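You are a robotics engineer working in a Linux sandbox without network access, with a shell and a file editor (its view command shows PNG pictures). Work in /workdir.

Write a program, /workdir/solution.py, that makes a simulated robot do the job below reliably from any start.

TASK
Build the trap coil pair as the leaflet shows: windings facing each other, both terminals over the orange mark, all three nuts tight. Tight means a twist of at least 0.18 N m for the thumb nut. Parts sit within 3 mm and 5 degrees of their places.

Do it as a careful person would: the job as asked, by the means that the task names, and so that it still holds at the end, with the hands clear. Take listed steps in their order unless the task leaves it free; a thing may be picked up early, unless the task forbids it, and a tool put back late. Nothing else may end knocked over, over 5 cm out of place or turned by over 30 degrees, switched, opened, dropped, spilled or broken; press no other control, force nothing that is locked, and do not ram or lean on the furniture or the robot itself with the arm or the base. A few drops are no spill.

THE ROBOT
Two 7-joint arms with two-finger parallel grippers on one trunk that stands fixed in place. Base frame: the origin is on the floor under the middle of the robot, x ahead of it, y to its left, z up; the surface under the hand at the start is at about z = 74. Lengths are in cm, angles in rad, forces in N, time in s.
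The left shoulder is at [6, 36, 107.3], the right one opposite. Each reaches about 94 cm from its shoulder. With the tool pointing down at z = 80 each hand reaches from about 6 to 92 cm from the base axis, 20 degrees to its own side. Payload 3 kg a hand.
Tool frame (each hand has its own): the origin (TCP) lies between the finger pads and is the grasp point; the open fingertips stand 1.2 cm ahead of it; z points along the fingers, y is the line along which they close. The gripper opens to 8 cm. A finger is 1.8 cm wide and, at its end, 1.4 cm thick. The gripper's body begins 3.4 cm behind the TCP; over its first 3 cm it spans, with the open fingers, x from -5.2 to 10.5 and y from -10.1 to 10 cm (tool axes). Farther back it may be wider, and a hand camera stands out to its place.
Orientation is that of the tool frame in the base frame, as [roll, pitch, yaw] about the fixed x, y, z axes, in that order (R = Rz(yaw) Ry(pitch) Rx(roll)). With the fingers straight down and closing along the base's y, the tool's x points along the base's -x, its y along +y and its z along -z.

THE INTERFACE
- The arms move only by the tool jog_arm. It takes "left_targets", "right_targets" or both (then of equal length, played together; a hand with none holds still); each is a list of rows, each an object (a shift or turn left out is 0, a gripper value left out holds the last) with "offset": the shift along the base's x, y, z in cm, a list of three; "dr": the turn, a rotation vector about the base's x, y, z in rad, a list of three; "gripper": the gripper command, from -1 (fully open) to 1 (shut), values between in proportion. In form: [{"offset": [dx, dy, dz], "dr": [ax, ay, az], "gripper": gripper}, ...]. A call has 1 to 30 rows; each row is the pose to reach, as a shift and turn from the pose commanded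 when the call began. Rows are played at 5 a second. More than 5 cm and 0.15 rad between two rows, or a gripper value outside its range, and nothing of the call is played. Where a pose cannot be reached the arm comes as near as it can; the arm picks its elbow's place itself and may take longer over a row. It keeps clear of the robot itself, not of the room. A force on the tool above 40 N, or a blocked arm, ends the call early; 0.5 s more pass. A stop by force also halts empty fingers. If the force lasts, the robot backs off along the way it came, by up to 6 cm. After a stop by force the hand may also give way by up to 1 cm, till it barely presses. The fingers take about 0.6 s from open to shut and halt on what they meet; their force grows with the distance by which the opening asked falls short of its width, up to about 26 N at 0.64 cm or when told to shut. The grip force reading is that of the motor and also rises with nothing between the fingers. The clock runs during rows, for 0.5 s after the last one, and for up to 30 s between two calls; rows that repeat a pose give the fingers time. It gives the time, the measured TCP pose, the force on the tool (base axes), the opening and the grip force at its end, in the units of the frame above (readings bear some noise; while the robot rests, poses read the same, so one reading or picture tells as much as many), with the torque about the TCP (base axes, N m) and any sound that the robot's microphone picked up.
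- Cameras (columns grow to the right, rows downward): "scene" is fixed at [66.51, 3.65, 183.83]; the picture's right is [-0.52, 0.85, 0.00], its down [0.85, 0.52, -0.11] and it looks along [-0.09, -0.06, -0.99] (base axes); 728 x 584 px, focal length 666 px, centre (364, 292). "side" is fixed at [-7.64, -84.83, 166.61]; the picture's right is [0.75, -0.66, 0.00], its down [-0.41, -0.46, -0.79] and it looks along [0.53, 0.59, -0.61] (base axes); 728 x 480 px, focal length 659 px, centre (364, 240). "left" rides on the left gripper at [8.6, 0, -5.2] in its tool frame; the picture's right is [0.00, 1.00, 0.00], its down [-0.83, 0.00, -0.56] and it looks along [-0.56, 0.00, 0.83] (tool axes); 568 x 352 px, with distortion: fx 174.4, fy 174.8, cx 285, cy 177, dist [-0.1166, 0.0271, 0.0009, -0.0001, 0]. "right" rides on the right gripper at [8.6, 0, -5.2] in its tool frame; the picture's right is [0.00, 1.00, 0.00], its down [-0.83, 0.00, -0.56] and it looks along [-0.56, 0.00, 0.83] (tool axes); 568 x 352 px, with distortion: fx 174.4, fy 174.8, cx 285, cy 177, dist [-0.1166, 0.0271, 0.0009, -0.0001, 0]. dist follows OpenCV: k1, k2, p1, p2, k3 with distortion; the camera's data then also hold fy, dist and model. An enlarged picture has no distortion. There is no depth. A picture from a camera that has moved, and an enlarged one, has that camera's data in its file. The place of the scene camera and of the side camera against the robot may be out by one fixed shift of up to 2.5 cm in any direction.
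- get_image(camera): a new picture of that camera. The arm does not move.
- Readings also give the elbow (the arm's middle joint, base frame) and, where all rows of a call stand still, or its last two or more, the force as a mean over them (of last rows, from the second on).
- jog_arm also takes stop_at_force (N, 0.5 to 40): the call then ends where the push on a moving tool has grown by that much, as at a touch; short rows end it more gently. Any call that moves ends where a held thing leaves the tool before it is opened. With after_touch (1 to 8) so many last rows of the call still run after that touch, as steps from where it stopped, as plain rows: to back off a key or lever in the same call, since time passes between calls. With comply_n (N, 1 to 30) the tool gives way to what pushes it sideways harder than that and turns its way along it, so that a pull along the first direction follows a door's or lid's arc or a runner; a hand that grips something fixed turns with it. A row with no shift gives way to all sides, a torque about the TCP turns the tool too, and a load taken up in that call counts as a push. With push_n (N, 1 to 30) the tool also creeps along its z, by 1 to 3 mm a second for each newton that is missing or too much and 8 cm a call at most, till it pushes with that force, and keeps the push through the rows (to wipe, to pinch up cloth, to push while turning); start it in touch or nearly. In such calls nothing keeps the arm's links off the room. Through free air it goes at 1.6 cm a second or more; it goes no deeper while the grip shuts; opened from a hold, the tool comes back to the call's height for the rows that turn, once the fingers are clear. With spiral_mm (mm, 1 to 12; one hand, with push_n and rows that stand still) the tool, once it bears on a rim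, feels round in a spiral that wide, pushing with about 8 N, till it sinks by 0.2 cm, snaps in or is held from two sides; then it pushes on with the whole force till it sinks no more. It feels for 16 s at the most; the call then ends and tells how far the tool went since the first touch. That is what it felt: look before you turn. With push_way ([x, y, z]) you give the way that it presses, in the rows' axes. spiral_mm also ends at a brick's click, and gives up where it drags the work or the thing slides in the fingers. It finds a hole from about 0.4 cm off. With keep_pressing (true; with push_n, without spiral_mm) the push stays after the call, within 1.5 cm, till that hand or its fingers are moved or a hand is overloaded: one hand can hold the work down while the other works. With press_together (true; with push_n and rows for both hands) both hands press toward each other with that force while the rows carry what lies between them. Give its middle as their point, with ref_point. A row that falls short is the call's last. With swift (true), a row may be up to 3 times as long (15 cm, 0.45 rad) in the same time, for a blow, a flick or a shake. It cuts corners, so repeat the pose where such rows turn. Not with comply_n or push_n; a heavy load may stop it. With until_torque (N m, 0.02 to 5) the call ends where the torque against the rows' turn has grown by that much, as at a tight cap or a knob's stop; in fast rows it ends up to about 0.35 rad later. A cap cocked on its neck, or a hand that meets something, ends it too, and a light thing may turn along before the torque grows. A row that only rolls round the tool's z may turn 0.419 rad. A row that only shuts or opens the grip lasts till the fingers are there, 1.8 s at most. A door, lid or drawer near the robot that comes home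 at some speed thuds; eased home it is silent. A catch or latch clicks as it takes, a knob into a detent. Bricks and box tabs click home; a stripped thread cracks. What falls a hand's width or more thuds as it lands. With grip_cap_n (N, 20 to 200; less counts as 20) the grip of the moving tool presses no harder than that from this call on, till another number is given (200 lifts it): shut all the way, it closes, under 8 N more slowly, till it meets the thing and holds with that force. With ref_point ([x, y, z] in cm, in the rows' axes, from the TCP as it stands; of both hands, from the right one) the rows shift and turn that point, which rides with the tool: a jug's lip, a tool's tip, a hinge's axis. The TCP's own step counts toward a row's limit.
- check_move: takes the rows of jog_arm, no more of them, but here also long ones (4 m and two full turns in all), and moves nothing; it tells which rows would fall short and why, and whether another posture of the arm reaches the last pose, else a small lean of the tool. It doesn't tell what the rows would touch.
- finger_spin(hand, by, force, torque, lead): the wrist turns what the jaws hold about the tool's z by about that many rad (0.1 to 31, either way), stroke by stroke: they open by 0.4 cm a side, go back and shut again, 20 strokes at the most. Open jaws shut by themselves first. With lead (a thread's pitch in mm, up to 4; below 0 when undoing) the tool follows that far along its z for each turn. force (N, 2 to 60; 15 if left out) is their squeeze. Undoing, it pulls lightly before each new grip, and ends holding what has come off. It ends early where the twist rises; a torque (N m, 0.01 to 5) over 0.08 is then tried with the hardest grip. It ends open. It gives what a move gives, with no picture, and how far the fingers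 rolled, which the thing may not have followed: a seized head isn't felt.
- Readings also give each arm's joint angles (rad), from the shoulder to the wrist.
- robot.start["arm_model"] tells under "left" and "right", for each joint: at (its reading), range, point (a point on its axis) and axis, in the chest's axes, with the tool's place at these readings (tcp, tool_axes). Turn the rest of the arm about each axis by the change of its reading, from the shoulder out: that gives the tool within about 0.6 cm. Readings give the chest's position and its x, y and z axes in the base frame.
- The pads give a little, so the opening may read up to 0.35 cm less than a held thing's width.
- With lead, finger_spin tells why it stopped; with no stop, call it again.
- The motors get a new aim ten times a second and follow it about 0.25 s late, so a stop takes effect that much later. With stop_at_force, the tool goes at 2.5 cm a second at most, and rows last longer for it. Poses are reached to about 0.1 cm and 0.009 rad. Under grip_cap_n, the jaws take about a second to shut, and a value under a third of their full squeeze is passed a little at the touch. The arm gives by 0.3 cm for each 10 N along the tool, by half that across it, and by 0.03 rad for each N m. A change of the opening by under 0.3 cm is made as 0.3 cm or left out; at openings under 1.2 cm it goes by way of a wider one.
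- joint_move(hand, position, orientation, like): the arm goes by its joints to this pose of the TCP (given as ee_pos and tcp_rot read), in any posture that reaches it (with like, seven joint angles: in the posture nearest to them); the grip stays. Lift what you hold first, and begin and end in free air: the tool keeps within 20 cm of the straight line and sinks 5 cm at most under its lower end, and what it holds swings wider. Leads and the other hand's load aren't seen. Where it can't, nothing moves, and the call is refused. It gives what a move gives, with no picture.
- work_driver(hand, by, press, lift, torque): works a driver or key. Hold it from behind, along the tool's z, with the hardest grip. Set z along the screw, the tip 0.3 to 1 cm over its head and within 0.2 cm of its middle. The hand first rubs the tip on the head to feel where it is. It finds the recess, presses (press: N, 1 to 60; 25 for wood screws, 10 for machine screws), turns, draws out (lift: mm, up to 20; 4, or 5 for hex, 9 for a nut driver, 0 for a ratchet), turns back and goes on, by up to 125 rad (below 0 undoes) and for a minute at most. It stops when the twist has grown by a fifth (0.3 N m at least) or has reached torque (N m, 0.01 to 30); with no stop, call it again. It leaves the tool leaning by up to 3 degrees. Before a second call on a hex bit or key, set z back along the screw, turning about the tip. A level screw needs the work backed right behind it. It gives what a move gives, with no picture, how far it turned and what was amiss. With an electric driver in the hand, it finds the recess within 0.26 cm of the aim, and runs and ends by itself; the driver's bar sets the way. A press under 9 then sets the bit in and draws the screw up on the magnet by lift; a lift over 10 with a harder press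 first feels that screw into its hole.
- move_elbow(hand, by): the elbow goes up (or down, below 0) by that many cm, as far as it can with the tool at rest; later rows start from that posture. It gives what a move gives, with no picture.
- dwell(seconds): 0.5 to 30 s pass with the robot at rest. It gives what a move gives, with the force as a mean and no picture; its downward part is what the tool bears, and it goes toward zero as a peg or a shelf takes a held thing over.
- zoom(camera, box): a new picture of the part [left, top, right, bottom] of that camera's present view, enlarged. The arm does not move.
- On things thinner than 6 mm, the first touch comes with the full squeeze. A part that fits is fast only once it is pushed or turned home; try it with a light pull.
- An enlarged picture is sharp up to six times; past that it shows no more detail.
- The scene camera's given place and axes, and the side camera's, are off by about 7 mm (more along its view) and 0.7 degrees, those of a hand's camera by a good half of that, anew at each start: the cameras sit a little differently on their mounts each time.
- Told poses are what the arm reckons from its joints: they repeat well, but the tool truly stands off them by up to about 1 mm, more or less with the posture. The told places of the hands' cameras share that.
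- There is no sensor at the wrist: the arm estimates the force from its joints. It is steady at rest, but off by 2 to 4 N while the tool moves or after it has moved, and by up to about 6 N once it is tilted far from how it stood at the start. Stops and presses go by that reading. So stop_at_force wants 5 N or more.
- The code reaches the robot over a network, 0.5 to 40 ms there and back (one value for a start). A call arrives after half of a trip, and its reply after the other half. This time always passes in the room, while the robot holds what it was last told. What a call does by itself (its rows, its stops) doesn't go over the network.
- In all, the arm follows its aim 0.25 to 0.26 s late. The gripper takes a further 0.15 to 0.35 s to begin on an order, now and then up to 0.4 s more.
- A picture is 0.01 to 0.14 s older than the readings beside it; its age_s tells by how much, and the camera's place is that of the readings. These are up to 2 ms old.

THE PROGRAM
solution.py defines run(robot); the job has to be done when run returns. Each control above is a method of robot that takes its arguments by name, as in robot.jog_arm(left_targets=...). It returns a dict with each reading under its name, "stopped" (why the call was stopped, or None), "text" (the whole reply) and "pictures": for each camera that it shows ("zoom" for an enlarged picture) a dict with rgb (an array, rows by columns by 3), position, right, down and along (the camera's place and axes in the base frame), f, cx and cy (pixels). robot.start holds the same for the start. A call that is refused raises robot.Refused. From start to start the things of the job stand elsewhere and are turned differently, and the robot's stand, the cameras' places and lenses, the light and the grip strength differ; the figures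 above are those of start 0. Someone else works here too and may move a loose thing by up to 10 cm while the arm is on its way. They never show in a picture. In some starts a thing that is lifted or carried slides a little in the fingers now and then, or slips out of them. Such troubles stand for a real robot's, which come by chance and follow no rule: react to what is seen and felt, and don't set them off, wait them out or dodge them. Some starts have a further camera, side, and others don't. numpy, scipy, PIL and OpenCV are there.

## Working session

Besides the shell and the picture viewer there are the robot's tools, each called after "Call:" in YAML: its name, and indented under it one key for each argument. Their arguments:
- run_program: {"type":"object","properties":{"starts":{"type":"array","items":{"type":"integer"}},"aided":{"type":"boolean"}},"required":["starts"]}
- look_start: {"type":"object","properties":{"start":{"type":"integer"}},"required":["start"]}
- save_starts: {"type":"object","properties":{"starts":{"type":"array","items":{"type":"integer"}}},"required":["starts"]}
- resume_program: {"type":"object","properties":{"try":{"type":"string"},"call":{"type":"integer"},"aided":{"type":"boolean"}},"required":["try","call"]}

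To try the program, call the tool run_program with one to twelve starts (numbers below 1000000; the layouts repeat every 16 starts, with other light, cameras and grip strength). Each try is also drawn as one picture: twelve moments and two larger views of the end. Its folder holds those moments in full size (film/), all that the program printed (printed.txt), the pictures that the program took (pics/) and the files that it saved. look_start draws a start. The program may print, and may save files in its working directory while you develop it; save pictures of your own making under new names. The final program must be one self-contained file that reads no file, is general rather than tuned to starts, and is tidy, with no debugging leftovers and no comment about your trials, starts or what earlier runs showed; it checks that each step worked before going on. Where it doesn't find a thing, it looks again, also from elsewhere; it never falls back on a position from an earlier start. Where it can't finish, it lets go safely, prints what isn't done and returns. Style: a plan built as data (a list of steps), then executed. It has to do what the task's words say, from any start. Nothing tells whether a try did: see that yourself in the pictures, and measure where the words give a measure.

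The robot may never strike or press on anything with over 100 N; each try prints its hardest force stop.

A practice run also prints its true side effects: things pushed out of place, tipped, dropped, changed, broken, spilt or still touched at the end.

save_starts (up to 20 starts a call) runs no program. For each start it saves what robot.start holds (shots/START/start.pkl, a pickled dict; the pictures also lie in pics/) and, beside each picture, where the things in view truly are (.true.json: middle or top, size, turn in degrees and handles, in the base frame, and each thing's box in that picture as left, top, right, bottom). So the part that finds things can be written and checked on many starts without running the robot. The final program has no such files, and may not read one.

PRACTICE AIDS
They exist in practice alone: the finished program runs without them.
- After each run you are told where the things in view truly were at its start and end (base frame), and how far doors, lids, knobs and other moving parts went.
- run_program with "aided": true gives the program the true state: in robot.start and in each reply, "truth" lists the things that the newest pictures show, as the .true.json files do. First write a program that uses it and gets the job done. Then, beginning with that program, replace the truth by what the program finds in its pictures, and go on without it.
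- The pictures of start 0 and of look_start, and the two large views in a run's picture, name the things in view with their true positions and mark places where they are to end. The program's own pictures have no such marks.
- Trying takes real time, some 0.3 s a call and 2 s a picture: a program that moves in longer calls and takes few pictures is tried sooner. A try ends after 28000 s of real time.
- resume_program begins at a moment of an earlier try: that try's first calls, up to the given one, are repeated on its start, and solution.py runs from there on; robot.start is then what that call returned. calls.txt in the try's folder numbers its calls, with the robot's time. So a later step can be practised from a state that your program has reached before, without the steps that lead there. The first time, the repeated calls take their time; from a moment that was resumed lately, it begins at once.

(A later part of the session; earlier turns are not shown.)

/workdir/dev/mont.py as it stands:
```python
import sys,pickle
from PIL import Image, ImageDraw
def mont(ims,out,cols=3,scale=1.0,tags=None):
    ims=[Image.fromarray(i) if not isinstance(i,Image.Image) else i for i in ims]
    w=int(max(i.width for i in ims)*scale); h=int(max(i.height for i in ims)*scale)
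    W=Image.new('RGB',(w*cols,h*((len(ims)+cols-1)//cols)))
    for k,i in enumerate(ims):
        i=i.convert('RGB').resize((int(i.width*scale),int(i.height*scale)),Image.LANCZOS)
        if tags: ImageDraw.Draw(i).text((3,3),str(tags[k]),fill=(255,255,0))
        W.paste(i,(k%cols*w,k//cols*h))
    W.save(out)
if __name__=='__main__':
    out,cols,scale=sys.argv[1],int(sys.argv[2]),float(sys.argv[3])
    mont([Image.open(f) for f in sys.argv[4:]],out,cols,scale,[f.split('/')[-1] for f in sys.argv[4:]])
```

Call:
run_program:
  starts: [0,1,2,7,11,13,12,5]
  aided: true

```text
start 0: the program ran to its end; ended at 994 s after 531 calls; force stops 0; side effects: none; picture: runs/016_start0/film.png
truly, at the start (base frame, cm): coil base middle [56.6, -2.9, 79.2], turned -101.0 degrees; trap coil middle [52.1, 23.1, 74.9], turned 139.0 degrees; science cell middle [43.4, 0.1, 76.8], turned 53.0 degrees; trap coil middle [52.4, -22.1, 74.9], turned 85.0 degrees; coil spacer middle [67.6, 24.4, 77.9], turned -90.0 degrees; coil spacer middle [67.6, 19.6, 77.9], turned -90.0 degrees; coil spacer middle [67.5, 14.8, 77.9], turned -90.0 degrees; thumb nut middle [65.1, -29.2, 74.7], turned 28.0 degrees; thumb nut middle [81.3, -30.1, 74.7], turned -62.0 degrees; thumb nut middle [68.9, -10.4, 74.7], turned 52.0 degrees; spacer stand middle [67.6, 19.6, 75.1], turned -90.0 degrees; green plug middle [58.1, 35.2, 74.6], turned -90.0 degrees; green plug middle [58.1, 41.8, 74.6], turned -90.0 degrees; green patch lead middle [47.1, 38.5, 74.3]; coil leaflet middle [84.0, -3.6, 87.3], turned -96.0 degrees; red plug middle [58.1, 49.2, 74.6], turned -90.0 degrees
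truly, at the end (base frame, cm): coil base middle [56.6, -2.9, 79.2], turned -101.0 degrees; trap coil middle [56.5, -2.9, 76.4], turned -101.0 degrees; science cell middle [56.1, -2.8, 77.7], turned 79.0 degrees; trap coil middle [56.6, -2.9, 81.8], turned 79.0 degrees; coil spacer middle [62.2, -4.0, 79.1], turned -130.0 degrees; coil spacer middle [54.0, 3.1, 79.1], turned -129.0 degrees; coil spacer middle [52.0, -7.5, 79.1], turned -88.0 degrees; thumb nut middle [54.1, 3.1, 83.7], turned -5.0 degrees; thumb nut middle [62.2, -4.0, 83.4], turned -64.0 degrees; thumb nut middle [52.0, -7.5, 84.0], turned 76.0 degrees; spacer stand middle [67.6, 19.6, 75.1], turned -90.0 degrees; coil leaflet middle [84.0, -3.6, 87.3], turned -96.0 degrees; green plug middle [58.1, 35.2, 74.6], turned -90.0 degrees; green patch lead middle [47.1, 38.5, 74.3]; green plug middle [58.1, 41.8, 74.6], turned -90.0 degrees; silver end plate middle [63.5, -67.5, 75.0], turned -90.0 degrees
solution.py:1229: UserWarning: Gimbal lock detected. Setting third angle to zero since it is not possible to uniquely determine all angles.
  fits = [view.fit(thing.shape, T, (span, span, 0, 0, 0, play), others)
put on nut 2: the nut is not where it was
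tighten nut 2: the left arm did not reach its pose
tighten nut 2: the left arm did not reach its pose
tighten nut 2: the left arm did not reach its pose
tighten nut 2: the left arm did not reach its pose
tighten nut 2: the left arm did not reach its pose
tighten nut 2: the left arm did not reach its pose
tighten nut 2: the left arm did not reach its pose
taking the hands away: the left arm did not reach its pose
Not done: tighten nut 2; tighten nut 3; take the hands away

start 1: the program ran to its end; ended at 1161 s after 3868 calls; force stops 0; side effects: none; picture: runs/016_start1/film.png
truly, at the start (base frame, cm): coil base middle [72.1, -8.3, 79.2], turned -79.0 degrees; trap coil middle [65.1, 17.2, 74.9], turned -102.0 degrees; science cell middle [80.5, -25.0, 76.8], turned 114.0 degrees; trap coil middle [61.7, -28.7, 74.9], turned 80.0 degrees; coil spacer middle [80.8, 16.4, 77.9], turned -64.0 degrees; coil spacer middle [83.0, 12.1, 77.9], turned -64.0 degrees; coil spacer middle [85.1, 7.8, 77.9], turned -64.0 degrees; thumb nut middle [86.0, -10.1, 74.7], turned -113.0 degrees; thumb nut middle [72.0, 5.7, 74.7], turned 37.0 degrees; thumb nut middle [55.6, -9.9, 74.7], turned 24.0 degrees; green patch lead middle [62.1, 33.5, 74.3]; green plug middle [73.1, 30.2, 74.6], turned -90.0 degrees
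truly, at the end (base frame, cm): coil base middle [72.1, -8.3, 79.2], turned -79.0 degrees; trap coil middle [72.1, -8.3, 76.4], turned -79.0 degrees; science cell middle [71.6, -8.4, 77.7], turned 101.0 degrees; trap coil middle [72.1, -8.3, 81.8], turned 101.0 degrees; coil spacer middle [69.6, -14.2, 79.1], turned -93.0 degrees; coil spacer middle [67.5, -3.7, 79.1], turned -108.0 degrees; coil spacer middle [77.7, -7.1, 79.1], turned -84.0 degrees; thumb nut middle [86.0, -10.1, 74.7], turned -113.0 degrees; thumb nut middle [77.7, -7.2, 84.0], turned 48.0 degrees; thumb nut middle [67.5, -3.7, 84.0], turned 55.0 degrees; red patch lead middle [62.1, 47.5, 74.3]; green patch lead middle [62.1, 33.5, 74.3]; red plug middle [73.1, 50.8, 74.6], turned -90.0 degrees; red plug middle [73.1, 44.2, 74.6], turned -90.0 degrees
solution.py:1229: UserWarning: Gimbal lock detected. Setting third angle to zero since it is not possible to uniquely determine all angles.
  fits = [view.fit(thing.shape, T, (span, span, 0, 0, 0, play), others)
put on nut 3: neither hand can take the nut
put on nut 3: neither hand can take the nut
put on nut 3: neither hand can take the nut
put on nut 3: neither hand can take the nut
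put on nut 3: neither hand can take the nut
put on nut 3: neither hand can take the nut
put on nut 3: neither hand can take the nut
Not done: put on nut 3; tighten nut 1; tighten nut 2; tighten nut 3; take the hands away

start 2: the program ran to its end; ended at 668 s after 566 calls; force stops 0; side effects: none; picture: runs/016_start2/film.png
truly, at the start (base frame, cm): coil base middle [55.1, -4.8, 79.2], turned -94.0 degrees; trap coil middle [54.0, 18.3, 74.9], turned -45.0 degrees; science cell middle [38.7, -8.8, 76.8], turned -121.0 degrees; trap coil middle [53.2, -27.0, 74.9], turned 84.0 degrees; coil spacer middle [72.6, 9.9, 77.9], turned -90.0 degrees; coil spacer middle [72.6, 5.1, 77.9], turned -90.0 degrees; coil spacer middle [72.6, 0.3, 77.9], turned -90.0 degrees; thumb nut middle [67.0, -15.9, 74.7], turned -175.0 degrees; thumb nut middle [66.4, 4.8, 74.7], turned -159.0 degrees; thumb nut middle [68.7, -21.2, 74.7], turned 18.0 degrees; green plug middle [58.1, 30.2, 74.6], turned -90.0 degrees; green plug middle [58.1, 36.8, 74.6], turned -90.0 degrees; green patch lead middle [47.1, 33.5, 74.3]; coil leaflet middle [89.7, -13.3, 87.3], turned -98.0 degrees; red plug middle [58.1, 44.2, 74.6], turned -90.0 degrees; spacer stand middle [72.6, 5.1, 75.1], turned -90.0 degrees
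truly, at the end (base frame, cm): coil base middle [55.1, -4.9, 79.2], turned -93.0 degrees; trap coil middle [55.1, -4.9, 76.4], turned -93.0 degrees; science cell middle [54.6, -4.8, 77.7], turned -4.0 degrees; trap coil middle [55.1, -4.9, 81.8], turned 87.0 degrees; coil spacer middle [60.8, -5.2, 79.1], turned -91.0 degrees; coil spacer middle [51.8, 0.7, 79.1], turned -87.0 degrees; coil spacer middle [51.2, -10.0, 79.1], turned -96.0 degrees; thumb nut middle [51.8, 0.7, 84.0], turned -168.0 degrees; thumb nut middle [51.2, -10.0, 84.0], turned -121.0 degrees; thumb nut middle [60.8, -5.2, 83.7], turned -62.0 degrees; spacer stand middle [72.6, 5.1, 75.1], turned -90.0 degrees; coil leaflet middle [89.7, -13.3, 87.3], turned -98.0 degrees; red patch lead middle [47.1, 47.5, 74.3]; red plug middle [58.1, 50.8, 74.6], turned -90.0 degrees; red plug middle [58.1, 44.2, 74.6], turned -90.0 degrees; green patch lead middle [47.1, 33.5, 74.3]
put on the cell: the cell is not where it was
solution.py:1229: UserWarning: Gimbal lock detected. Setting third angle to zero since it is not possible to uniquely determine all angles.
  fits = [view.fit(thing.shape, T, (span, span, 0, 0, 0, play), others)
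tighten nut 1: the right arm did not reach its pose
tighten nut 1: the right arm did not reach its pose
tighten nut 1: the right arm did not reach its pose
tighten nut 1: the right arm did not reach its pose
tighten nut 1: the right arm did not reach its pose
tighten nut 1: the right arm did not reach its pose
tighten nut 1: the right arm did not reach its pose
taking the hands away: the right arm did not reach its pose
Not done: tighten nut 1; tighten nut 2; tighten nut 3; take the hands away

start 7: the program ran to its end; ended at 1261 s after 611 calls; force stops 0; side effects: none; picture: runs/016_start7/film.png
truly, at the start (base frame, cm): coil base middle [65.1, -3.6, 79.2], turned -104.0 degrees; trap coil middle [58.9, 18.5, 74.9], turned 122.0 degrees; science cell middle [47.3, 3.0, 76.8], turned 35.0 degrees; trap coil middle [62.2, -23.2, 74.9], turned 82.0 degrees; coil spacer middle [74.0, 22.6, 77.9], turned -71.0 degrees; coil spacer middle [75.5, 18.0, 77.9], turned -71.0 degrees; coil spacer middle [77.1, 13.5, 77.9], turned -71.0 degrees; thumb nut middle [45.6, -10.4, 74.7], turned -145.0 degrees; thumb nut middle [74.2, -20.9, 74.7], turned -147.0 degrees; thumb nut middle [78.8, -10.4, 74.7], turned 87.0 degrees; green plug middle [63.1, 35.2, 74.6], turned -90.0 degrees; spacer stand middle [75.5, 18.0, 75.1], turned -71.0 degrees; green plug middle [63.1, 41.8, 74.6], turned -90.0 degrees; green patch lead middle [52.1, 38.5, 74.3]; red plug middle [63.1, 49.2, 74.6], turned -90.0 degrees
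truly, at the end (base frame, cm): coil base middle [65.0, -3.4, 79.2], turned -103.0 degrees; trap coil middle [65.0, -3.4, 76.4], turned -103.0 degrees; science cell middle [64.5, -3.3, 77.7], turned 77.0 degrees; trap coil middle [65.0, -3.4, 81.8], turned 77.0 degrees; coil spacer middle [60.2, -7.8, 79.1], turned -103.0 degrees; coil spacer middle [62.7, 2.6, 79.1], turned -88.0 degrees; coil spacer middle [70.6, -4.7, 79.1], turned -73.0 degrees; thumb nut middle [60.2, -7.8, 83.7], turned 86.0 degrees; thumb nut middle [62.7, 2.6, 83.4], turned -133.0 degrees; thumb nut middle [70.5, -4.8, 83.4], turned 129.0 degrees; red patch lead middle [52.1, 52.5, 74.3]; spacer stand middle [75.5, 18.0, 75.1], turned -71.0 degrees; coil leaflet middle [93.9, -6.0, 87.3], turned -83.0 degrees; green patch lead middle [52.1, 38.5, 74.3]; red plug middle [63.1, 49.2, 74.6], turned -90.0 degrees; red plug middle [63.1, 55.8, 74.6], turned -90.0 degrees
solution.py:1229: UserWarning: Gimbal lock detected. Setting third angle to zero since it is not possible to uniquely determine all angles.
  fits = [view.fit(thing.shape, T, (span, span, 0, 0, 0, play), others)
tighten nut 3: the right arm did not reach its pose
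tighten nut 3: the right arm did not reach its pose
tighten nut 3: the right arm did not reach its pose
tighten nut 3: the right arm did not reach its pose
tighten nut 3: the right arm did not reach its pose
tighten nut 3: the right arm did not reach its pose
tighten nut 3: the right arm did not reach its pose
taking the hands away: the right arm did not reach its pose
Not done: tighten nut 3; take the hands away

start 11: the program ran to its end; ended at 658 s after 531 calls; force stops 0; side effects: none; picture: runs/016_start11/film.png
truly, at the start (base frame, cm): coil base middle [53.0, 5.6, 79.2], turned 5.0 degrees; trap coil middle [60.9, 23.7, 74.9], turned -170.0 degrees; science cell middle [71.0, 2.6, 76.8], turned -119.0 degrees; trap coil middle [66.0, -21.4, 74.9], turned 72.0 degrees; coil spacer middle [81.3, 18.9, 77.9], turned -121.0 degrees; coil spacer middle [78.8, 14.7, 77.9], turned -121.0 degrees; coil spacer middle [76.3, 10.6, 77.9], turned -121.0 degrees; thumb nut middle [66.1, -4.6, 74.7], turned -167.0 degrees; thumb nut middle [80.4, -12.2, 74.7], turned -105.0 degrees; thumb nut middle [53.5, -15.6, 74.7], turned -159.0 degrees; green patch lead middle [52.1, 38.5, 74.3]; green plug middle [63.1, 35.2, 74.6], turned -90.0 degrees; green plug middle [63.1, 41.8, 74.6], turned -90.0 degrees
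truly, at the end (base frame, cm): coil base middle [53.0, 5.6, 79.2], turned 5.0 degrees; trap coil middle [53.0, 5.6, 76.4], turned 5.0 degrees; science cell middle [53.0, 5.1, 77.7], turned -175.0 degrees; trap coil middle [53.0, 5.6, 81.8], turned -175.0 degrees; coil spacer middle [52.5, 11.3, 79.1], turned -114.0 degrees; coil spacer middle [48.0, 1.6, 79.1], turned -129.0 degrees; coil spacer middle [58.6, 2.5, 79.1], turned -124.0 degrees; thumb nut middle [47.9, 1.6, 84.0], turned -178.0 degrees; thumb nut middle [52.5, 11.3, 83.7], turned -178.0 degrees; thumb nut middle [58.6, 2.5, 84.0], turned -138.0 degrees; green plug middle [63.1, 35.2, 74.6], turned -90.0 degrees; green patch lead middle [52.1, 38.5, 74.3]; spacer stand middle [78.8, 14.7, 75.1], turned -121.0 degrees; green plug middle [63.1, 41.8, 74.6], turned -90.0 degrees; red plug middle [63.1, 49.2, 74.6], turned -90.0 degrees; red patch lead middle [52.1, 52.5, 74.3]
put on the lower coil: the lower coil cannot be put in its place as it is held
solution.py:1229: UserWarning: Gimbal lock detected. Setting third angle to zero since it is not possible to uniquely determine all angles.
  fits = [view.fit(thing.shape, T, (span, span, 0, 0, 0, play), others)
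tighten nut 1: the left arm did not reach its pose
tighten nut 1: the left arm did not reach its pose
tighten nut 1: the left arm did not reach its pose
tighten nut 1: the left arm did not reach its pose
tighten nut 1: the left arm did not reach its pose
tighten nut 1: the left arm did not reach its pose
tighten nut 1: the left arm did not reach its pose
taking the hands away: the left arm did not reach its pose
Not done: tighten nut 1; tighten nut 2; tighten nut 3; take the hands away

start 13: the program ran to its end; ended at 738 s after 668 calls; force stops 0; side effects: none; picture: runs/016_start13/film.png
truly, at the start (base frame, cm): coil base middle [58.7, -5.6, 79.2], turned 88.0 degrees; trap coil middle [66.3, 21.9, 74.9], turned -168.0 degrees; science cell middle [54.9, 8.8, 76.8], turned -38.0 degrees; trap coil middle [65.0, -22.0, 74.9], turned 85.0 degrees; coil spacer middle [78.9, 18.5, 77.9], turned -76.0 degrees; coil spacer middle [80.0, 13.8, 77.9], turned -76.0 degrees; coil spacer middle [81.2, 9.1, 77.9], turned -76.0 degrees; thumb nut middle [78.7, -28.0, 74.7], turned 119.0 degrees; thumb nut middle [76.7, -2.5, 74.7], turned -7.0 degrees; thumb nut middle [70.6, -6.5, 74.7], turned 165.0 degrees; green patch lead middle [57.1, 38.5, 74.3]; green plug middle [68.1, 35.2, 74.6], turned -90.0 degrees; green plug middle [68.1, 41.8, 74.6], turned -90.0 degrees; red patch lead middle [57.1, 52.5, 74.3]
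truly, at the end (base frame, cm): coil base middle [58.6, -5.6, 79.2], turned 88.0 degrees; trap coil middle [58.6, -5.7, 76.4], turned 88.0 degrees; science cell middle [59.2, -5.6, 77.7], turned -2.0 degrees; trap coil middle [58.6, -5.6, 81.8], turned -92.0 degrees; coil spacer middle [62.4, -0.3, 79.1], turned -91.0 degrees; coil spacer middle [62.1, -11.1, 79.1], turned -117.0 degrees; coil spacer middle [52.9, -5.4, 79.1], turned -127.0 degrees; thumb nut middle [52.9, -5.5, 83.7], turned 32.0 degrees; thumb nut middle [62.1, -11.1, 84.0], turned 53.0 degrees; thumb nut middle [62.4, -0.4, 84.0], turned 98.0 degrees; red patch lead middle [57.1, 52.5, 74.3]; green patch lead middle [57.1, 38.5, 74.3]; spacer stand middle [80.0, 13.8, 75.1], turned -76.0 degrees; red plug middle [68.1, 49.2, 74.6], turned -90.0 degrees; red plug middle [68.1, 55.8, 74.6], turned -90.0 degrees; green plug middle [68.1, 41.8, 74.6], turned -90.0 degrees
put on the lower coil: the lower coil is not where it was
put on the upper coil: the upper coil cannot be put in its place as it is held
solution.py:1229: UserWarning: Gimbal lock detected. Setting third angle to zero since it is not possible to uniquely determine all angles.
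  fits = [view.fit(thing.shape, T, (span, span, 0, 0, 0, play), others)
tighten nut 1: the right arm did not reach its pose
tighten nut 1: the right arm did not reach its pose
tighten nut 1: the right arm did not reach its pose
tighten nut 1: the right arm did not reach its pose
tighten nut 1: the right arm did not reach its pose
tighten nut 1: the right arm did not reach its pose
tighten nut 1: the right arm did not reach its pose
taking the hands away: the right arm did not reach its pose
Not done: tighten nut 1; tighten nut 2; tighten nut 3; take the hands away

start 12: the program ran to its end; ended at 795 s after 480 calls; force stops 0; side effects: none; picture: runs/016_start12/film.png
truly, at the start (base frame, cm): coil base middle [62.6, 7.1, 79.2], turned -86.0 degrees; trap coil middle [57.8, 25.2, 74.9], turned 91.0 degrees; science cell middle [46.6, 6.6, 76.8], turned -150.0 degrees; trap coil middle [59.2, -14.0, 74.9], turned 88.0 degrees; coil spacer middle [68.2, 29.4, 77.9], turned -91.0 degrees; coil spacer middle [68.1, 24.6, 77.9], turned -91.0 degrees; coil spacer middle [68.0, 19.8, 77.9], turned -91.0 degrees; thumb nut middle [44.1, 1.2, 74.7], turned -79.0 degrees; thumb nut middle [78.9, -16.4, 74.7], turned 160.0 degrees; thumb nut middle [40.8, -7.9, 74.7], turned 30.0 degrees; spacer stand middle [68.1, 24.6, 75.1], turned -91.0 degrees; green plug middle [58.1, 45.2, 74.6], turned -90.0 degrees; coil leaflet middle [85.0, 13.4, 87.3], turned -97.0 degrees; green plug middle [58.1, 51.8, 74.6], turned -90.0 degrees; green patch lead middle [47.1, 48.5, 74.3]; red plug middle [58.1, 59.2, 74.6], turned -90.0 degrees
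truly, at the end (base frame, cm): coil base middle [62.6, 7.1, 79.2], turned -86.0 degrees; trap coil middle [62.7, 7.1, 76.4], turned -86.0 degrees; science cell middle [62.1, 7.1, 77.7], turned 94.0 degrees; trap coil middle [62.6, 7.1, 81.8], turned 94.0 degrees; coil spacer middle [68.3, 7.5, 79.1], turned -115.0 degrees; coil spacer middle [58.6, 12.2, 79.1], turned -115.0 degrees; coil spacer middle [59.4, 1.5, 79.1], turned -130.0 degrees; thumb nut middle [58.6, 12.2, 83.7], turned 161.0 degrees; thumb nut middle [68.3, 7.6, 83.4], turned 165.0 degrees; thumb nut middle [59.4, 1.5, 84.0], turned 65.0 degrees; spacer stand middle [68.1, 24.6, 75.1], turned -91.0 degrees; coil leaflet middle [85.0, 13.4, 87.3], turned -97.0 degrees; green plug middle [58.1, 45.2, 74.6], turned -90.0 degrees; silver end plate middle [63.5, -57.5, 75.0], turned -90.0 degrees; red cage plate middle [63.5, -66.0, 74.6], turned -90.0 degrees; green patch lead middle [47.1, 48.5, 74.3]
solution.py:1229: UserWarning: Gimbal lock detected. Setting third angle to zero since it is not possible to uniquely determine all angles.
  fits = [view.fit(thing.shape, T, (span, span, 0, 0, 0, play), others)
tighten nut 2: the left arm did not reach its pose
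tighten nut 2: the left arm did not reach its pose
tighten nut 2: the left arm did not reach its pose
tighten nut 2: the left arm did not reach its pose
tighten nut 2: the left arm did not reach its pose
tighten nut 2: the left arm did not reach its pose
tighten nut 2: the left arm did not reach its pose
taking the hands away: the left arm did not reach its pose
Not done: tighten nut 2; tighten nut 3; take the hands away

start 5: the program ran to its end; ended at 1003 s after 611 calls; force stops 0; side effects: none; picture: runs/016_start5/film.png
truly, at the start (base frame, cm): coil base middle [68.2, -8.2, 79.2], turned 29.0 degrees; trap coil middle [57.7, 17.7, 74.9], turned -49.0 degrees; science cell middle [52.6, -33.3, 76.8], turned -76.0 degrees; trap coil middle [64.6, -28.6, 74.9], turned 76.0 degrees; coil spacer middle [79.7, 16.0, 77.9], turned -96.0 degrees; coil spacer middle [79.2, 11.2, 77.9], turned -96.0 degrees; coil spacer middle [78.7, 6.4, 77.9], turned -96.0 degrees; thumb nut middle [76.7, -28.5, 74.7], turned 136.0 degrees; thumb nut middle [80.0, -22.9, 74.7], turned -121.0 degrees; thumb nut middle [77.2, -34.8, 74.7], turned 141.0 degrees; green plug middle [63.1, 30.2, 74.6], turned -90.0 degrees; spacer stand middle [79.2, 11.2, 75.1], turned -96.0 degrees; green patch lead middle [52.1, 33.5, 74.3]; green plug middle [63.1, 36.8, 74.6], turned -90.0 degrees; red plug middle [63.1, 44.2, 74.6], turned -90.0 degrees
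truly, at the end (base frame, cm): coil base middle [68.1, -8.1, 79.2], turned 28.0 degrees; trap coil middle [68.2, -8.1, 76.4], turned 28.0 degrees; science cell middle [68.3, -8.6, 77.7], turned -152.0 degrees; trap coil middle [68.1, -8.1, 81.8], turned -152.0 degrees; coil spacer middle [65.4, -3.1, 79.1], turned -136.0 degrees; coil spacer middle [65.1, -13.8, 79.1], turned -91.0 degrees; coil spacer middle [74.5, -8.8, 79.1], turned -179.0 degrees; thumb nut middle [74.5, -8.8, 84.0], turned 120.0 degrees; thumb nut middle [65.1, -13.8, 83.4], turned -60.0 degrees; thumb nut middle [65.4, -3.1, 83.4], turned 139.0 degrees; red patch lead middle [52.1, 47.5, 74.3]; coil leaflet middle [96.2, -6.6, 87.3], turned -95.0 degrees; spacer stand middle [79.2, 11.2, 75.1], turned -96.0 degrees; green patch lead middle [52.1, 33.5, 74.3]; red plug middle [63.1, 50.8, 74.6], turned -90.0 degrees; red plug middle [63.1, 44.2, 74.6], turned -90.0 degrees
put on spacer 3: the spacer does not go down
solution.py:1229: UserWarning: Gimbal lock detected. Setting third angle to zero since it is not possible to uniquely determine all angles.
  fits = [view.fit(thing.shape, T, (span, span, 0, 0, 0, play), others)
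tighten nut 2: the right arm did not reach its pose
tighten nut 2: the right arm did not reach its pose
tighten nut 2: the right arm did not reach its pose
tighten nut 2: the right arm did not reach its pose
tighten nut 2: the right arm did not reach its pose
tighten nut 2: the right arm did not reach its pose
tighten nut 2: the right arm did not reach its pose
taking the hands away: the right arm did not reach its pose
Not done: tighten nut 2; tighten nut 3; take the hands away
```

```bash
cd /workdir; for s in 0 2 7 11 13 12 5; do echo "--- $s"; grep -E "tighten|'by'|SHORT" runs/016_start$s/log.txt | cut -c1-290 | awk '/SHORT/{n++; if(n>1) exit} {print}' ; done
```

```text
--- 0
[520] == tighten nut 1
[605]    l 0 {'hand': 'left', 'by': 25, 'force': 15, 'torque': 0.3, 'lead': 1.0} [62.07, -3.99, 84.41] [-3.138, 0.014, -1.234] F [-0.5, 0.0, 0.1] Tz 0.04 op 3.98  ['fingers rolled: 20.246', 'strokes: 7']
[690]    l 0 {'hand': 'left', 'by': 25, 'force': 15, 'torque': 0.3, 'lead': 1.0} [62.06, -3.9, 84.15] [-3.133, 0.005, -1.246] F [-0.5, -0.6, -0.6] Tz 0.02 op 3.98  ['fingers rolled: 20.246', 'strokes: 7']
[765]    l 0 {'hand': 'left', 'by': 25, 'force': 15, 'torque': 0.3, 'lead': 1.0} [61.85, -3.73, 84.18] [-3.137, -0.007, -1.246] F [-0.4, -1.2, 0.7] Tz 0.09 op 4.0  ['fingers rolled: 15.01', 'strokes: 7']
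[847]    l 0 {'hand': 'left', 'by': 25, 'force': 15, 'torque': 0.27499999999999997, 'lead': 1.0} [62.07, -4.05, 84.23] [-3.14, -0.002, 0.754] F [-0.1, -1.1, -0.4] Tz 0.02 op 3.89  ['fingers rolled: 10.891', 'strokes: 8']
[891]    l 0 {'hand': 'left', 'by': 25, 'force': 15, 'torque': 0.24999999999999997, 'lead': 1.0} [62.15, -3.99, 84.1] [-3.14, -0.009, 1.218] F [-0.2, 0.3, 1.1] Tz 0.05 op 3.86 the twist at the wrist rose to the torque asked for ['fingers rolled: 5.184', 'strokes: 4']
[897] == tighten nut 2
[979]    l 0 {'hand': 'left', 'by': 25, 'force': 15, 'torque': 0.3, 'lead': 1.0} [54.07, 3.06, 84.44] [3.138, 0.004, -1.389] F [0.4, 0.1, 0.4] Tz -0.05 op 3.98  ['fingers rolled: 20.42', 'strokes: 7']
[983]   SHORT [54.03  3.06 87.2   0.    0.    3.33] [54.1   3.18 88.04 -0.   -0.    4.42] str 49.4 ['left_joint angles: [-0.62, 1.623, 1.628, 1.99, -1.595, 1.646, -3.643]']
--- 2
[528] == tighten nut 1
[614]    r 0 {'hand': 'right', 'by': 25, 'force': 15, 'torque': 0.3, 'lead': 1.0} [60.71, -5.22, 84.46] [3.14, -0.007, 1.274] F [-1.3, -0.3, 0.0] Tz -0.05 op 3.98  ['fingers rolled: 20.42', 'strokes: 7']
[618]   SHORT [60.81 -5.29 87.2  -0.    0.    6.01] [60.68 -5.18 88.11  0.01 -0.    7.16] str 54.0 ['right_joint angles: [1.614, 1.6, -1.621, 1.817, 1.595, 1.63, 2.07]']
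--- 7
[537] == tighten nut 1
[623]    r 0 {'hand': 'right', 'by': 25, 'force': 15, 'torque': 0.3, 'lead': 1.0} [70.74, -5.06, 84.69] [3.134, -0.005, 1.394] F [2.0, -0.4, -0.6] Tz -0.04 op 3.99  ['fingers rolled: 20.246', 'strokes: 7']
[716]    r 0 {'hand': 'right', 'by': 25, 'force': 15, 'torque': 0.3, 'lead': 1.0} [70.77, -5.08, 84.22] [3.142, -0.005, -2.827] F [1.8, -1.8, 0.7] Tz -0.02 op 3.96 the twist at the wrist rose to the torque asked for ['fingers rolled: 18.169', 'strokes: 8']
[722] == tighten nut 2
[810]    l 0 {'hand': 'left', 'by': 25, 'force': 15, 'torque': 0.3, 'lead': 1.0} [62.92, 2.39, 84.29] [-3.135, 0.005, -1.148] F [-0.5, -0.6, 0.4] Tz 0.06 op 3.89  ['fingers rolled: 20.246', 'strokes: 7']
[894]    l 0 {'hand': 'left', 'by': 25, 'force': 15, 'torque': 0.3, 'lead': 1.0} [62.86, 2.56, 84.2] [-3.135, 0.002, -1.145] F [0.5, -0.8, -0.4] Tz 0.08 op 3.93  ['fingers rolled: 20.246', 'strokes: 7']
[972]    l 0 {'hand': 'left', 'by': 25, 'force': 15, 'torque': 0.3, 'lead': 1.0} [62.84, 2.56, 84.34] [-3.14, -0.004, -1.136] F [-0.3, -0.7, 0.0] Tz -0.02 op 3.93  ['fingers rolled: 17.104', 'strokes: 6']
[1052]    l 0 {'hand': 'left', 'by': 25, 'force': 15, 'torque': 0.27499999999999997, 'lead': 1.0} [62.68, 2.56, 84.36] [-3.133, 0.002, -1.122] F [1.1, -0.4, 0.5] Tz 0.12 op 3.93  ['fingers rolled: 17.104', 'strokes: 7']
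[1112]    l 0 {'hand': 'left', 'by': 25, 'force': 15, 'torque': 0.24999999999999997, 'lead': 1.0} [62.67, 2.6, 84.33] [-3.14, -0.003, -3.098] F [0.3, -0.7, 0.7] Tz -0.04 op 3.96 the twist at the wrist rose to the torque asked for ['fingers rolled: 6.353', 'strokes: 5']
[1115] == tighten nut 3
[1203]    r 0 {'hand': 'right', 'by': 25, 'force': 15, 'torque': 0.3, 'lead': 1.0} [60.29, -7.87, 84.47] [3.136, -0.014, 1.243] F [1.4, 0.5, 0.4] Tz 0.07 op 3.99  ['fingers rolled: 20.42', 'strokes: 7']
[1207]   SHORT [60.44 -7.89 87.2  -0.    0.    5.97] [60.33 -7.96 88.12  0.   -0.    7.1 ] str 52.5 ['right_joint angles: [1.623, 1.443, -1.529, 1.883, 1.466, 1.491, 2.07]']
--- 11
[558] == tighten nut 1
[643]    l 0 {'hand': 'left', 'by': 25, 'force': 15, 'torque': 0.3, 'lead': 1.0} [52.42, 11.45, 84.38] [-3.14, 0.0, -1.292] F [0.2, 1.2, -0.6] Tz -0.04 op 3.88  ['fingers rolled: 20.42', 'strokes: 7']
[647]   SHORT [52.51 11.25 87.2   0.    0.    3.44] [52.53 11.47 88.   -0.   -0.01  4.47] str 43.9 ['left_joint angles: [-0.874, 1.651, 1.632, 2.194, -1.606, 1.665, -3.643]']
--- 13
[590] == tighten nut 1
[681]    r 0 {'hand': 'right', 'by': 25, 'force': 15, 'torque': 0.3, 'lead': 1.0} [52.98, -5.46, 84.43] [3.135, -0.003, 1.349] F [-0.3, -0.4, 0.0] Tz 0.01 op 3.98  ['fingers rolled: 20.42', 'strokes: 7']
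[685]   SHORT [52.85 -5.41 87.2  -0.    0.    6.08] [52.93 -5.51 88.02  0.   -0.01  7.14] str 47.1 ['right_joint angles: [1.859, 1.543, -1.588, 2.077, 1.543, 1.567, 2.072]']
--- 12
[511] == tighten nut 1
[592]    l 0 {'hand': 'left', 'by': 25, 'force': 15, 'torque': 0.3, 'lead': 1.0} [68.32, 7.52, 84.47] [-3.138, 0.01, -1.052] F [1.7, -0.6, 2.0] Tz -0.18 op 3.87  ['fingers rolled: 20.246', 'strokes: 7']
[685]    l 0 {'hand': 'left', 'by': 25, 'force': 15, 'torque': 0.3, 'lead': 1.0} [68.32, 7.5, 84.22] [-3.134, -0.009, -0.522] F [1.0, 0.2, 0.8] Tz -0.09 op 3.97 the twist at the wrist rose to the torque asked for ['fingers rolled: 19.67', 'strokes: 8']
[696] == tighten nut 2
[780]    l 0 {'hand': 'left', 'by': 25, 'force': 15, 'torque': 0.3, 'lead': 1.0} [58.61, 12.17, 84.46] [3.14, 0.0, -1.218] F [1.0, -1.0, 1.0] Tz 0.04 op 4.0  ['fingers rolled: 20.42', 'strokes: 7']
[784]   SHORT [58.62 12.2  87.2   0.    0.    3.5 ] [58.63 12.19 88.08  0.   -0.    4.59] str 49.0 ['left_joint angles: [-0.808, 1.504, 1.571, 2.007, -1.513, 1.545, -3.641]']
--- 5
[586] == tighten nut 1
[671]    r 0 {'hand': 'right', 'by': 25, 'force': 15, 'torque': 0.3, 'lead': 1.0} [65.46, -3.12, 84.47] [-3.131, 0.009, 1.447] F [-0.7, 1.0, 0.1] Tz -0.28 op 3.98  ['fingers rolled: 20.246', 'strokes: 7']
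[760]    r 0 {'hand': 'right', 'by': 25, 'force': 15, 'torque': 0.3, 'lead': 1.0} [65.43, -3.1, 83.96] [3.141, -0.016, 3.128] F [-0.2, 0.6, -0.6] Tz -0.25 op 3.98 the twist at the wrist rose to the torque asked for ['fingers rolled: 18.518', 'strokes: 8']
[768] == tighten nut 2
[858]    r 0 {'hand': 'right', 'by': 25, 'force': 15, 'torque': 0.3, 'lead': 1.0} [65.09, -13.88, 84.39] [-3.135, 0.011, 1.306] F [-0.2, 1.1, -1.3] Tz -0.23 op 3.98  ['fingers rolled: 20.246', 'strokes: 7']
[945]    r 0 {'hand': 'right', 'by': 25, 'force': 15, 'torque': 0.3, 'lead': 1.0} [65.02, -14.01, 84.17] [3.141, -0.002, 1.134] F [1.1, 0.4, 0.0] Tz -0.36 op 4.02  ['fingers rolled: 20.42', 'strokes: 7']
[950]   SHORT [ 65.16 -13.78  87.2   -0.     0.     5.85] [ 65.01 -14.02  87.93   0.     0.     7.01] str 54.4 ['right_joint angles: [1.452, 1.538, -1.578, 1.803, 1.539, 1.574, 2.066]']
```

```bash
cd /workdir; grep -n -A12 "put on nut 1" runs/016_start1/log.txt | cut -c1-250 | head -30; grep -c veto runs/016_start*/log.txt; for s in 11 13; do echo "--- $s"; grep -B14 "cannot be put" runs/016_start$s/log.txt | cut -c1-250; done
```

```text
184:[360] == put on nut 1
185-[364]   veto right hand would fall short: row 6, 7, 8, 9, 10, 11, 12, 13, 14, 15, 16, 17, 18, 19, 20 (row 6: joint 7 at its end (1 is at the shoulder); short by 1.3 cm and 0.681 rad; 
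186-[364] best_move 0.4s cost inf checks 66
187-[364] best_move 0.5s cost 1.8 checks 74
188-[364] pick right nut [72.02  5.74 74.  ] [0. 0. 0.] tool [71.98  5.77 75.52 -0.12 -0.12  5.5 ]
189-[367]    r 2  [39.98, -52.02, 104.05] [-3.138, 0.002, 3.14] F [2.1, 0.1, 1.7] Tz -0.01 op 3.92  
190-[372]  fit 084_measure_nut [71.96  5.77 74.  ] [0. 0. 0.] d[-0.06  0.03  0.  ] r[0. 0. 0.] e0.86 c0.67 s1.00 m0.69 0.1s
191-[372]  fit 085_measure_nut [71.18  6.73 75.27] [50.7 90.   0. ] d[-0.15  0.99  0.  ] r[  0.   -0.  -50.7] e0.22 c0.45 s1.00 m0.14 0.1s
192-[372]  fit 086_measure_nut [71.85  5.89 75.4 ] [180.   0. 180.] d[-0.18  0.16  0.  ] r[0. 0. 0.] e0.47 c0.63 s1.00 m0.36 0.1s
193-[378]    r 13 {'stop_at_force': 12} [71.92, 5.64, 78.33] [-3.141, -0.173, -0.785] F [3.3, 0.6, 3.0] Tz 0.06 op 3.92  
194-[378]  fit 087_measure_nut [71.95  5.78 74.  ] [0. 0. 0.] d[-0.01  0.01  0.  ] r[0. 0. 0.] e0.91 c1.00 s1.00 m0.91 0.0s
195-[383]    r 13 {'stop_at_force': 12} [71.89, 5.63, 75.49] [-3.141, -0.173, -0.785] F [2.1, 0.2, 2.5] Tz 0.12 op 3.92  
196-[383]  fit 088_measure_nut [71.96  5.78 74.  ] [0. 0. 0.] d[0. 0. 0.] r[0. 0. 0.] e0.88 c0.98 s1.00 m0.87 0.0s
runs/016_start0/log.txt:1
runs/016_start1/log.txt:58
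runs/016_start11/log.txt:2
runs/016_start12/log.txt:1
runs/016_start13/log.txt:31
runs/016_start2/log.txt:2
runs/016_start5/log.txt:1
runs/016_start7/log.txt:1
--- 11
[56]   veto left hand would fall short: row 6, 7, 8, 9, 10, 11, 12 (row 6: joint 2, 7 at its end (1 is at the shoulder); short by 0.7 cm and 0.367 rad; another posture of the arm rea
[56] best_move 3.5s cost 3.7 checks 41
[56] pick left lower coil [60.87 24.18 74.  ] [   0.    0. -170.] tool [63.58 21.81 75.95 -0.13  0.12  3.98]
[67]    l 2  [39.99, 51.99, 103.98] [3.138, 0.0, 3.141] F [0.1, 0.3, -0.9] Tz 0.0 op 4.0  
[71]  fit 033_measure_lower_coil [60.84 24.19 74.  ] [   0.     0.  -169.7] d[-0.03  0.01  0.  ] r[0.  0.  0.3] e0.80 c0.85 s1.00 m0.72 0.4s
[77]    l 12 {'stop_at_force': 12} [63.53, 21.9, 78.75] [-3.14, -0.176, -2.302] F [0.8, 2.4, 1.3] Tz 0.15 op 4.0  
[77]  fit 034_measure_lower_coil [60.83 24.19 74.  ] [   0.     0.  -169.9] d[-0.02 -0.01  0.  ] r[ 0.   0.  -0.2] e0.73 c0.88 s0.88 m0.68 0.3s
[82]    l 13 {'stop_at_force': 12} [63.5, 21.84, 75.97] [-3.14, -0.176, -2.302] F [0.8, 0.3, 1.5] Tz 0.2 op 4.0  
[82]  fit 035_measure_lower_coil [60.84 24.2  74.  ] [   0.    0. -170.] d[0.02 0.01 0.  ] r[ 0.   0.  -0.1] e0.76 c0.87 s0.86 m0.70 0.3s
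[84]    l 2  [63.55, 21.86, 75.99] [-3.141, -0.175, -2.304] F [2.5, 1.6, 2.0] Tz 0.11 op 2.48  
[84]  fit 036_measure_lower_coil [60.79 24.21 74.  ] [   0.     0.  -169.4] d[-0.06  0.01  0.  ] r[0.  0.  0.6] e0.78 c0.89 s0.84 m0.73 0.3s
[84]  fit 037_fit_in_hand_lower_coil [60.76 24.17 74.04] [   0.1   -0.1 -169.4] d[ 0.   -0.02  0.04] r[-0.2  0.1 -0. ] e0.77 c0.89 s0.83 m0.71 0.1s
[86] insert 
[86]   veto left hand would fall short: row 6, 7, 8, 9, 10, 11, 12 (row 6: joint 7 at its end (1 is at the shoulder); short by 1.0 cm and 1.484 rad; another posture of the arm reache
[86] TROUBLE Trouble('the lower coil cannot be put in its place as it is held') aim < insert < g < mount < act
--- 13
[339]   veto right hand would fall short: row 6, 7, 8, 9, 10, 11, 12 (row 6: joint 7 at its end (1 is at the shoulder); short by 0.6 cm and 0.419 rad; another posture of the arm reach
[339] best_move 0.1s cost 0.7 checks 156
[339] pick right upper coil [ 64.44 -21.95  74.  ] [  0.    0.  -94.9] tool [ 66.58 -18.87  75.6    0.    -0.     2.53]
[341]    r 2  [39.97, -51.99, 103.98] [-3.137, 0.002, -3.14] F [-1.5, 0.2, -0.5] Tz 0.03 op 4.3  
[344]  fit 073_measure_upper_coil [ 64.46 -21.94  74.  ] [  0.    0.  -94.9] d[0.03 0.01 0.  ] r[ 0.  0. -0.] e0.80 c0.91 s1.00 m0.75 0.3s
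[351]    r 12 {'stop_at_force': 12} [66.72, -18.82, 78.4] [3.14, -0.002, 2.534] F [-0.6, -0.3, -0.5] Tz 0.01 op 4.3  
[351]  fit 074_measure_upper_coil [ 64.44 -21.95  74.  ] [  0.    0.  -94.9] d[-0.02 -0.01  0.  ] r[0. 0. 0.] e0.85 c0.94 s0.90 m0.82 0.2s
[356]    r 13 {'stop_at_force': 12} [66.63, -18.83, 75.64] [3.14, -0.002, 2.526] F [-0.7, 0.4, 0.4] Tz 0.02 op 4.3  
[356]  fit 075_measure_upper_coil [ 64.43 -21.96  74.  ] [  0.    0.  -94.9] d[-0.01 -0.01  0.  ] r[0. 0. 0.] e0.78 c0.93 s0.86 m0.75 0.2s
[360]    r 2  [66.53, -18.88, 75.63] [-3.14, 0.004, 2.533] F [1.5, -0.6, -0.6] Tz -0.19 op 2.81  
[360]  fit 076_measure_upper_coil [ 64.26 -21.89  74.  ] [  0.    0.  -96.9] d[-0.17  0.07  0.  ] r[ 0.  0. -2.] e0.78 c0.93 s0.88 m0.75 0.2s
[360]  fit 077_fit_in_hand_upper_coil [ 64.26 -21.88  74.01] [  0.2  -0.1 -96.9] d[ 0.01 -0.    0.01] r[-0.1 -0.2  0. ] e0.79 c0.93 s0.88 m0.75 0.1s
[362] insert 
[362]   veto right hand would fall short: row 6, 7, 8, 9, 10, 11, 12 (row 6: joint 7 at its end (1 is at the shoulder); short by 0.6 cm and 1.309 rad; another posture of the arm reach
[362] TROUBLE Trouble('the upper coil cannot be put in its place as it is held') aim < insert < g < mount < act
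```

```bash
cd /workdir && grep -B34 "does not go down" runs/016_start5/log.txt | cut -c1-260
```

```text
[266]  fit 075_height_over_seat_spacer [ 65.16 -13.87  75.98] [ 0.2 -0.2 28.6] d[-0.02  0.01 -0.32] r[ 0.3 -0.1  0. ] e0.90 c0.98 s0.70 m0.89 0.1s
[266]   height spacer -0.02 
[266] == put on spacer 3
[272]   joint_move left None [-0.162, -0.517, -0.271, 2.649, -0.157, 0.997, -0.316]
[272] best_move 0.3s cost 1.8 checks 58
[272] pick left spacer [78.6   6.34 74.8 ] [ 0.   0.  83.7] tool [78.55  6.35 80.6  -0.06 -0.16  2.77]
[275]    l 2  [39.99, 52.03, 104.04] [3.142, 0.002, 3.14] F [0.2, 0.0, 0.5] Tz -0.37 op 3.0  
[279]  fit 076_measure_spacer [78.6   6.44 74.8 ] [ 0.   0.  83.7] d[-0.01  0.1   0.  ] r[0. 0. 0.] e0.97 c0.99 s0.86 m0.96 0.1s
[283]    l 7 {'stop_at_force': 12} [78.62, 6.45, 83.39] [3.14, 0.173, 2.773] F [0.6, 0.0, 2.3] Tz -0.1 op 3.0  
[283]  fit 077_measure_spacer [78.63  6.4  74.8 ] [ 0.   0.  83.7] d[ 0.04 -0.04  0.  ] r[0. 0. 0.] e0.99 c0.97 s0.86 m0.97 0.1s
[288]    l 13 {'stop_at_force': 12} [78.55, 6.47, 80.58] [-3.138, 0.176, 2.767] F [0.2, 0.1, 1.5] Tz -0.2 op 3.0  
[288]  fit 078_measure_spacer [78.5   6.45 74.8 ] [ 0.   0.  83.7] d[-0.13  0.05  0.  ] r[0. 0. 0.] e0.92 c0.97 s0.86 m0.90 0.1s
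[292]    l 2  [78.47, 6.46, 80.62] [3.142, 0.175, 2.766] F [0.7, -0.1, 2.3] Tz -0.25 op 1.48  
[292]  fit 079_fit_in_hand_spacer [78.53  6.4  74.85] [ -0.1  -0.4 -21.3] d[ 0.04 -0.04  0.05] r[-0.3 -0.3 -0. ] e0.94 c0.91 s0.90 m0.89 0.0s
[294] insert 
[299]  fit 080_measure_assembly [68.43 -8.54 74.  ] [ 0.   0.  28.3] d[0.01 0.09 0.  ] r[ 0.   0.  -0.5] e0.74 c0.77 s0.90 m0.64 0.6s
[299]  fit 081_fit_in_hand_spacer [74.35 -8.73 86.33] [ -0.2   3.  -16.3] d[-0.3   0.11  0.37] r[ 0.9  3.2 -0. ] e0.77 c0.92 s0.93 m0.73 0.0s
[299]   grip change spacer True [-0. -0.  0.] [0. 0. 0.] held [74.62 -8.8  89.01] true coil spacer [74.8, -8.8, 89.1] y-91.0 t1
[304]    l 5 {'stop_at_force': 10} [74.62, -8.71, 90.72] [-3.138, 0.175, 2.846] F [0.8, 0.3, 1.4] Tz -0.22 op 1.48  
[306]    l 28 {'stop_at_force': 7} [74.59, -8.7, 89.93] [-3.138, 0.173, 2.846] F [0.6, -0.3, 0.6] Tz -0.25 op 1.48 stopped in row 6 (left hand): the force on the tool changed by as much as w 
[306]  fit 082_fit_in_hand_spacer [74.56 -8.74 84.17] [ -0.4   0.8 -16.8] d[-0.11  0.03 -0.01] r[0.2 1.1 0. ] e0.88 c0.83 s0.94 m0.79 0.0s
[306]   grip change spacer True [ 0.05  0.01 -0.  ] [ 0.1  1.1 -0. ] held [74.58 -8.71 87.22] true coil spacer [74.7, -8.7, 87.2] y-91.0 t2
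[308]    l 26 {'stop_at_force': 10} [74.56, -8.72, 88.03] [-3.138, 0.175, 2.846] F [-0.1, 0.6, 1.4] Tz -0.12 op 1.48 stopped in row 8 (left hand): the force on the tool changed by as much as w 
[308]  fit 083_fit_in_hand_spacer [74.49 -8.76 82.26] [ -0.4   1.  -16.8] d[-0.03  0.    0.01] r[-0.   0.3  0. ] e0.90 c0.89 s0.94 m0.85 0.0s
[308]   grip change spacer True [ 0.02 -0.   -0.01] [ 0.1  0.3 -0. ] held [74.52 -8.72 85.31] true coil spacer [74.7, -8.8, 85.3] y-91.0 t2
[310]    l 21 {'stop_at_force': 10, 'comply_n': 4} [74.56, -8.73, 87.99] [-3.138, 0.175, 2.846] F [-0.4, 0.8, 1.7] Tz -0.11 op 1.48 stopped in row 4 (left hand): the force on the tool changed by as much as w 
[310]  fit 084_fit_in_hand_spacer [74.49 -8.76 82.22] [ -0.3   1.  -16.8] d[-0.    0.01  0.  ] r[ 0.1 -0.   0. ] e0.91 c0.89 s0.94 m0.85 0.0s
[310]   grip change spacer True [ 0.01  0.   -0.  ] [-0.1 -0.   0. ] held [74.52 -8.73 85.27] true coil spacer [74.7, -8.8, 85.3] y-91.0 t2
[311]    l 21 {'stop_at_force': 12, 'comply_n': 4} [74.53, -8.76, 87.69] [-3.14, 0.178, 2.846] F [-0.2, 0.2, 0.6] Tz -0.23 op 1.48 stopped in row 5 (left hand): the force on the tool changed by as much as w 
[311]  fit 085_fit_in_hand_spacer [74.48 -8.77 81.96] [ -0.1   0.8 -16.8] d[0.01 0.02 0.  ] r[ 0.2 -0.1  0. ] e0.91 c0.91 s0.95 m0.86 0.0s
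[311]   grip change spacer True [-0.    0.01 -0.  ] [-0.2  0.   0. ] held [74.5  -8.75 85.01] true coil spacer [74.7, -8.8, 85.0] y-91.0 t2
[313]    l 20 {'stop_at_force': 12, 'comply_n': 4} [74.5, -8.77, 87.14] [-3.142, 0.183, 2.845] F [0.5, 1.0, -0.4] Tz -0.27 op 1.48 stopped in row 6 (left hand): the force on the tool changed by as much as w 
[313]  fit 086_fit_in_hand_spacer [74.48 -8.74 81.38] [  0.1   0.3 -16.8] d[ 0.02  0.   -0.  ] r[ 0.  -0.2  0. ] e0.90 c0.91 s0.95 m0.85 0.0s
[313]   grip change spacer True [ 0.  0. -0.] [ 0. -0.  0.] held [74.46 -8.72 84.43] true coil spacer [74.6, -8.8, 84.4] y-91.0 t1
[313] TROUBLE Trouble('the spacer does not go down') work_down < insert < g < mount < act
```

```bash
cd /workdir && python dev/mont.py tmp/m.png 3 0.7 runs/016_start5/dbg_07[6-9]*.jpg runs/016_start5/dbg_08[12]*.jpg; grep veto runs/016_start1/log.txt | sed -E 's/.*\(row ([0-9]+): ([^;]*);.*/\1 \2/' | sort | uniq -c; grep -n "best_move" runs/016_start1/log.txt | sed -n 7,22p
```

```text
     58 6 joint 7 at its end (1 is at the shoulder)
186:[364] best_move 0.4s cost inf checks 66
187:[364] best_move 0.5s cost 1.8 checks 74
211:[411] best_move 0.4s cost inf checks 85
212:[411] best_move 0.3s cost 0.3 checks 88
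236:[457] best_move 0.5s cost inf checks 101
246:[457] best_move 8.6s cost inf checks 276
247:[457] best_move 0.7s cost inf checks 358
248:[457] best_move 0.2s cost inf checks 584
252:[457] best_move 0.5s cost inf checks 596
262:[457] best_move 7.8s cost inf checks 772
263:[457] best_move 0.7s cost inf checks 854
264:[457] best_move 0.2s cost inf checks 1080
268:[457] best_move 0.5s cost inf checks 1092
278:[457] best_move 7.9s cost inf checks 1267
279:[457] best_move 0.7s cost inf checks 1349
280:[457] best_move 0.2s cost inf checks 1575
```

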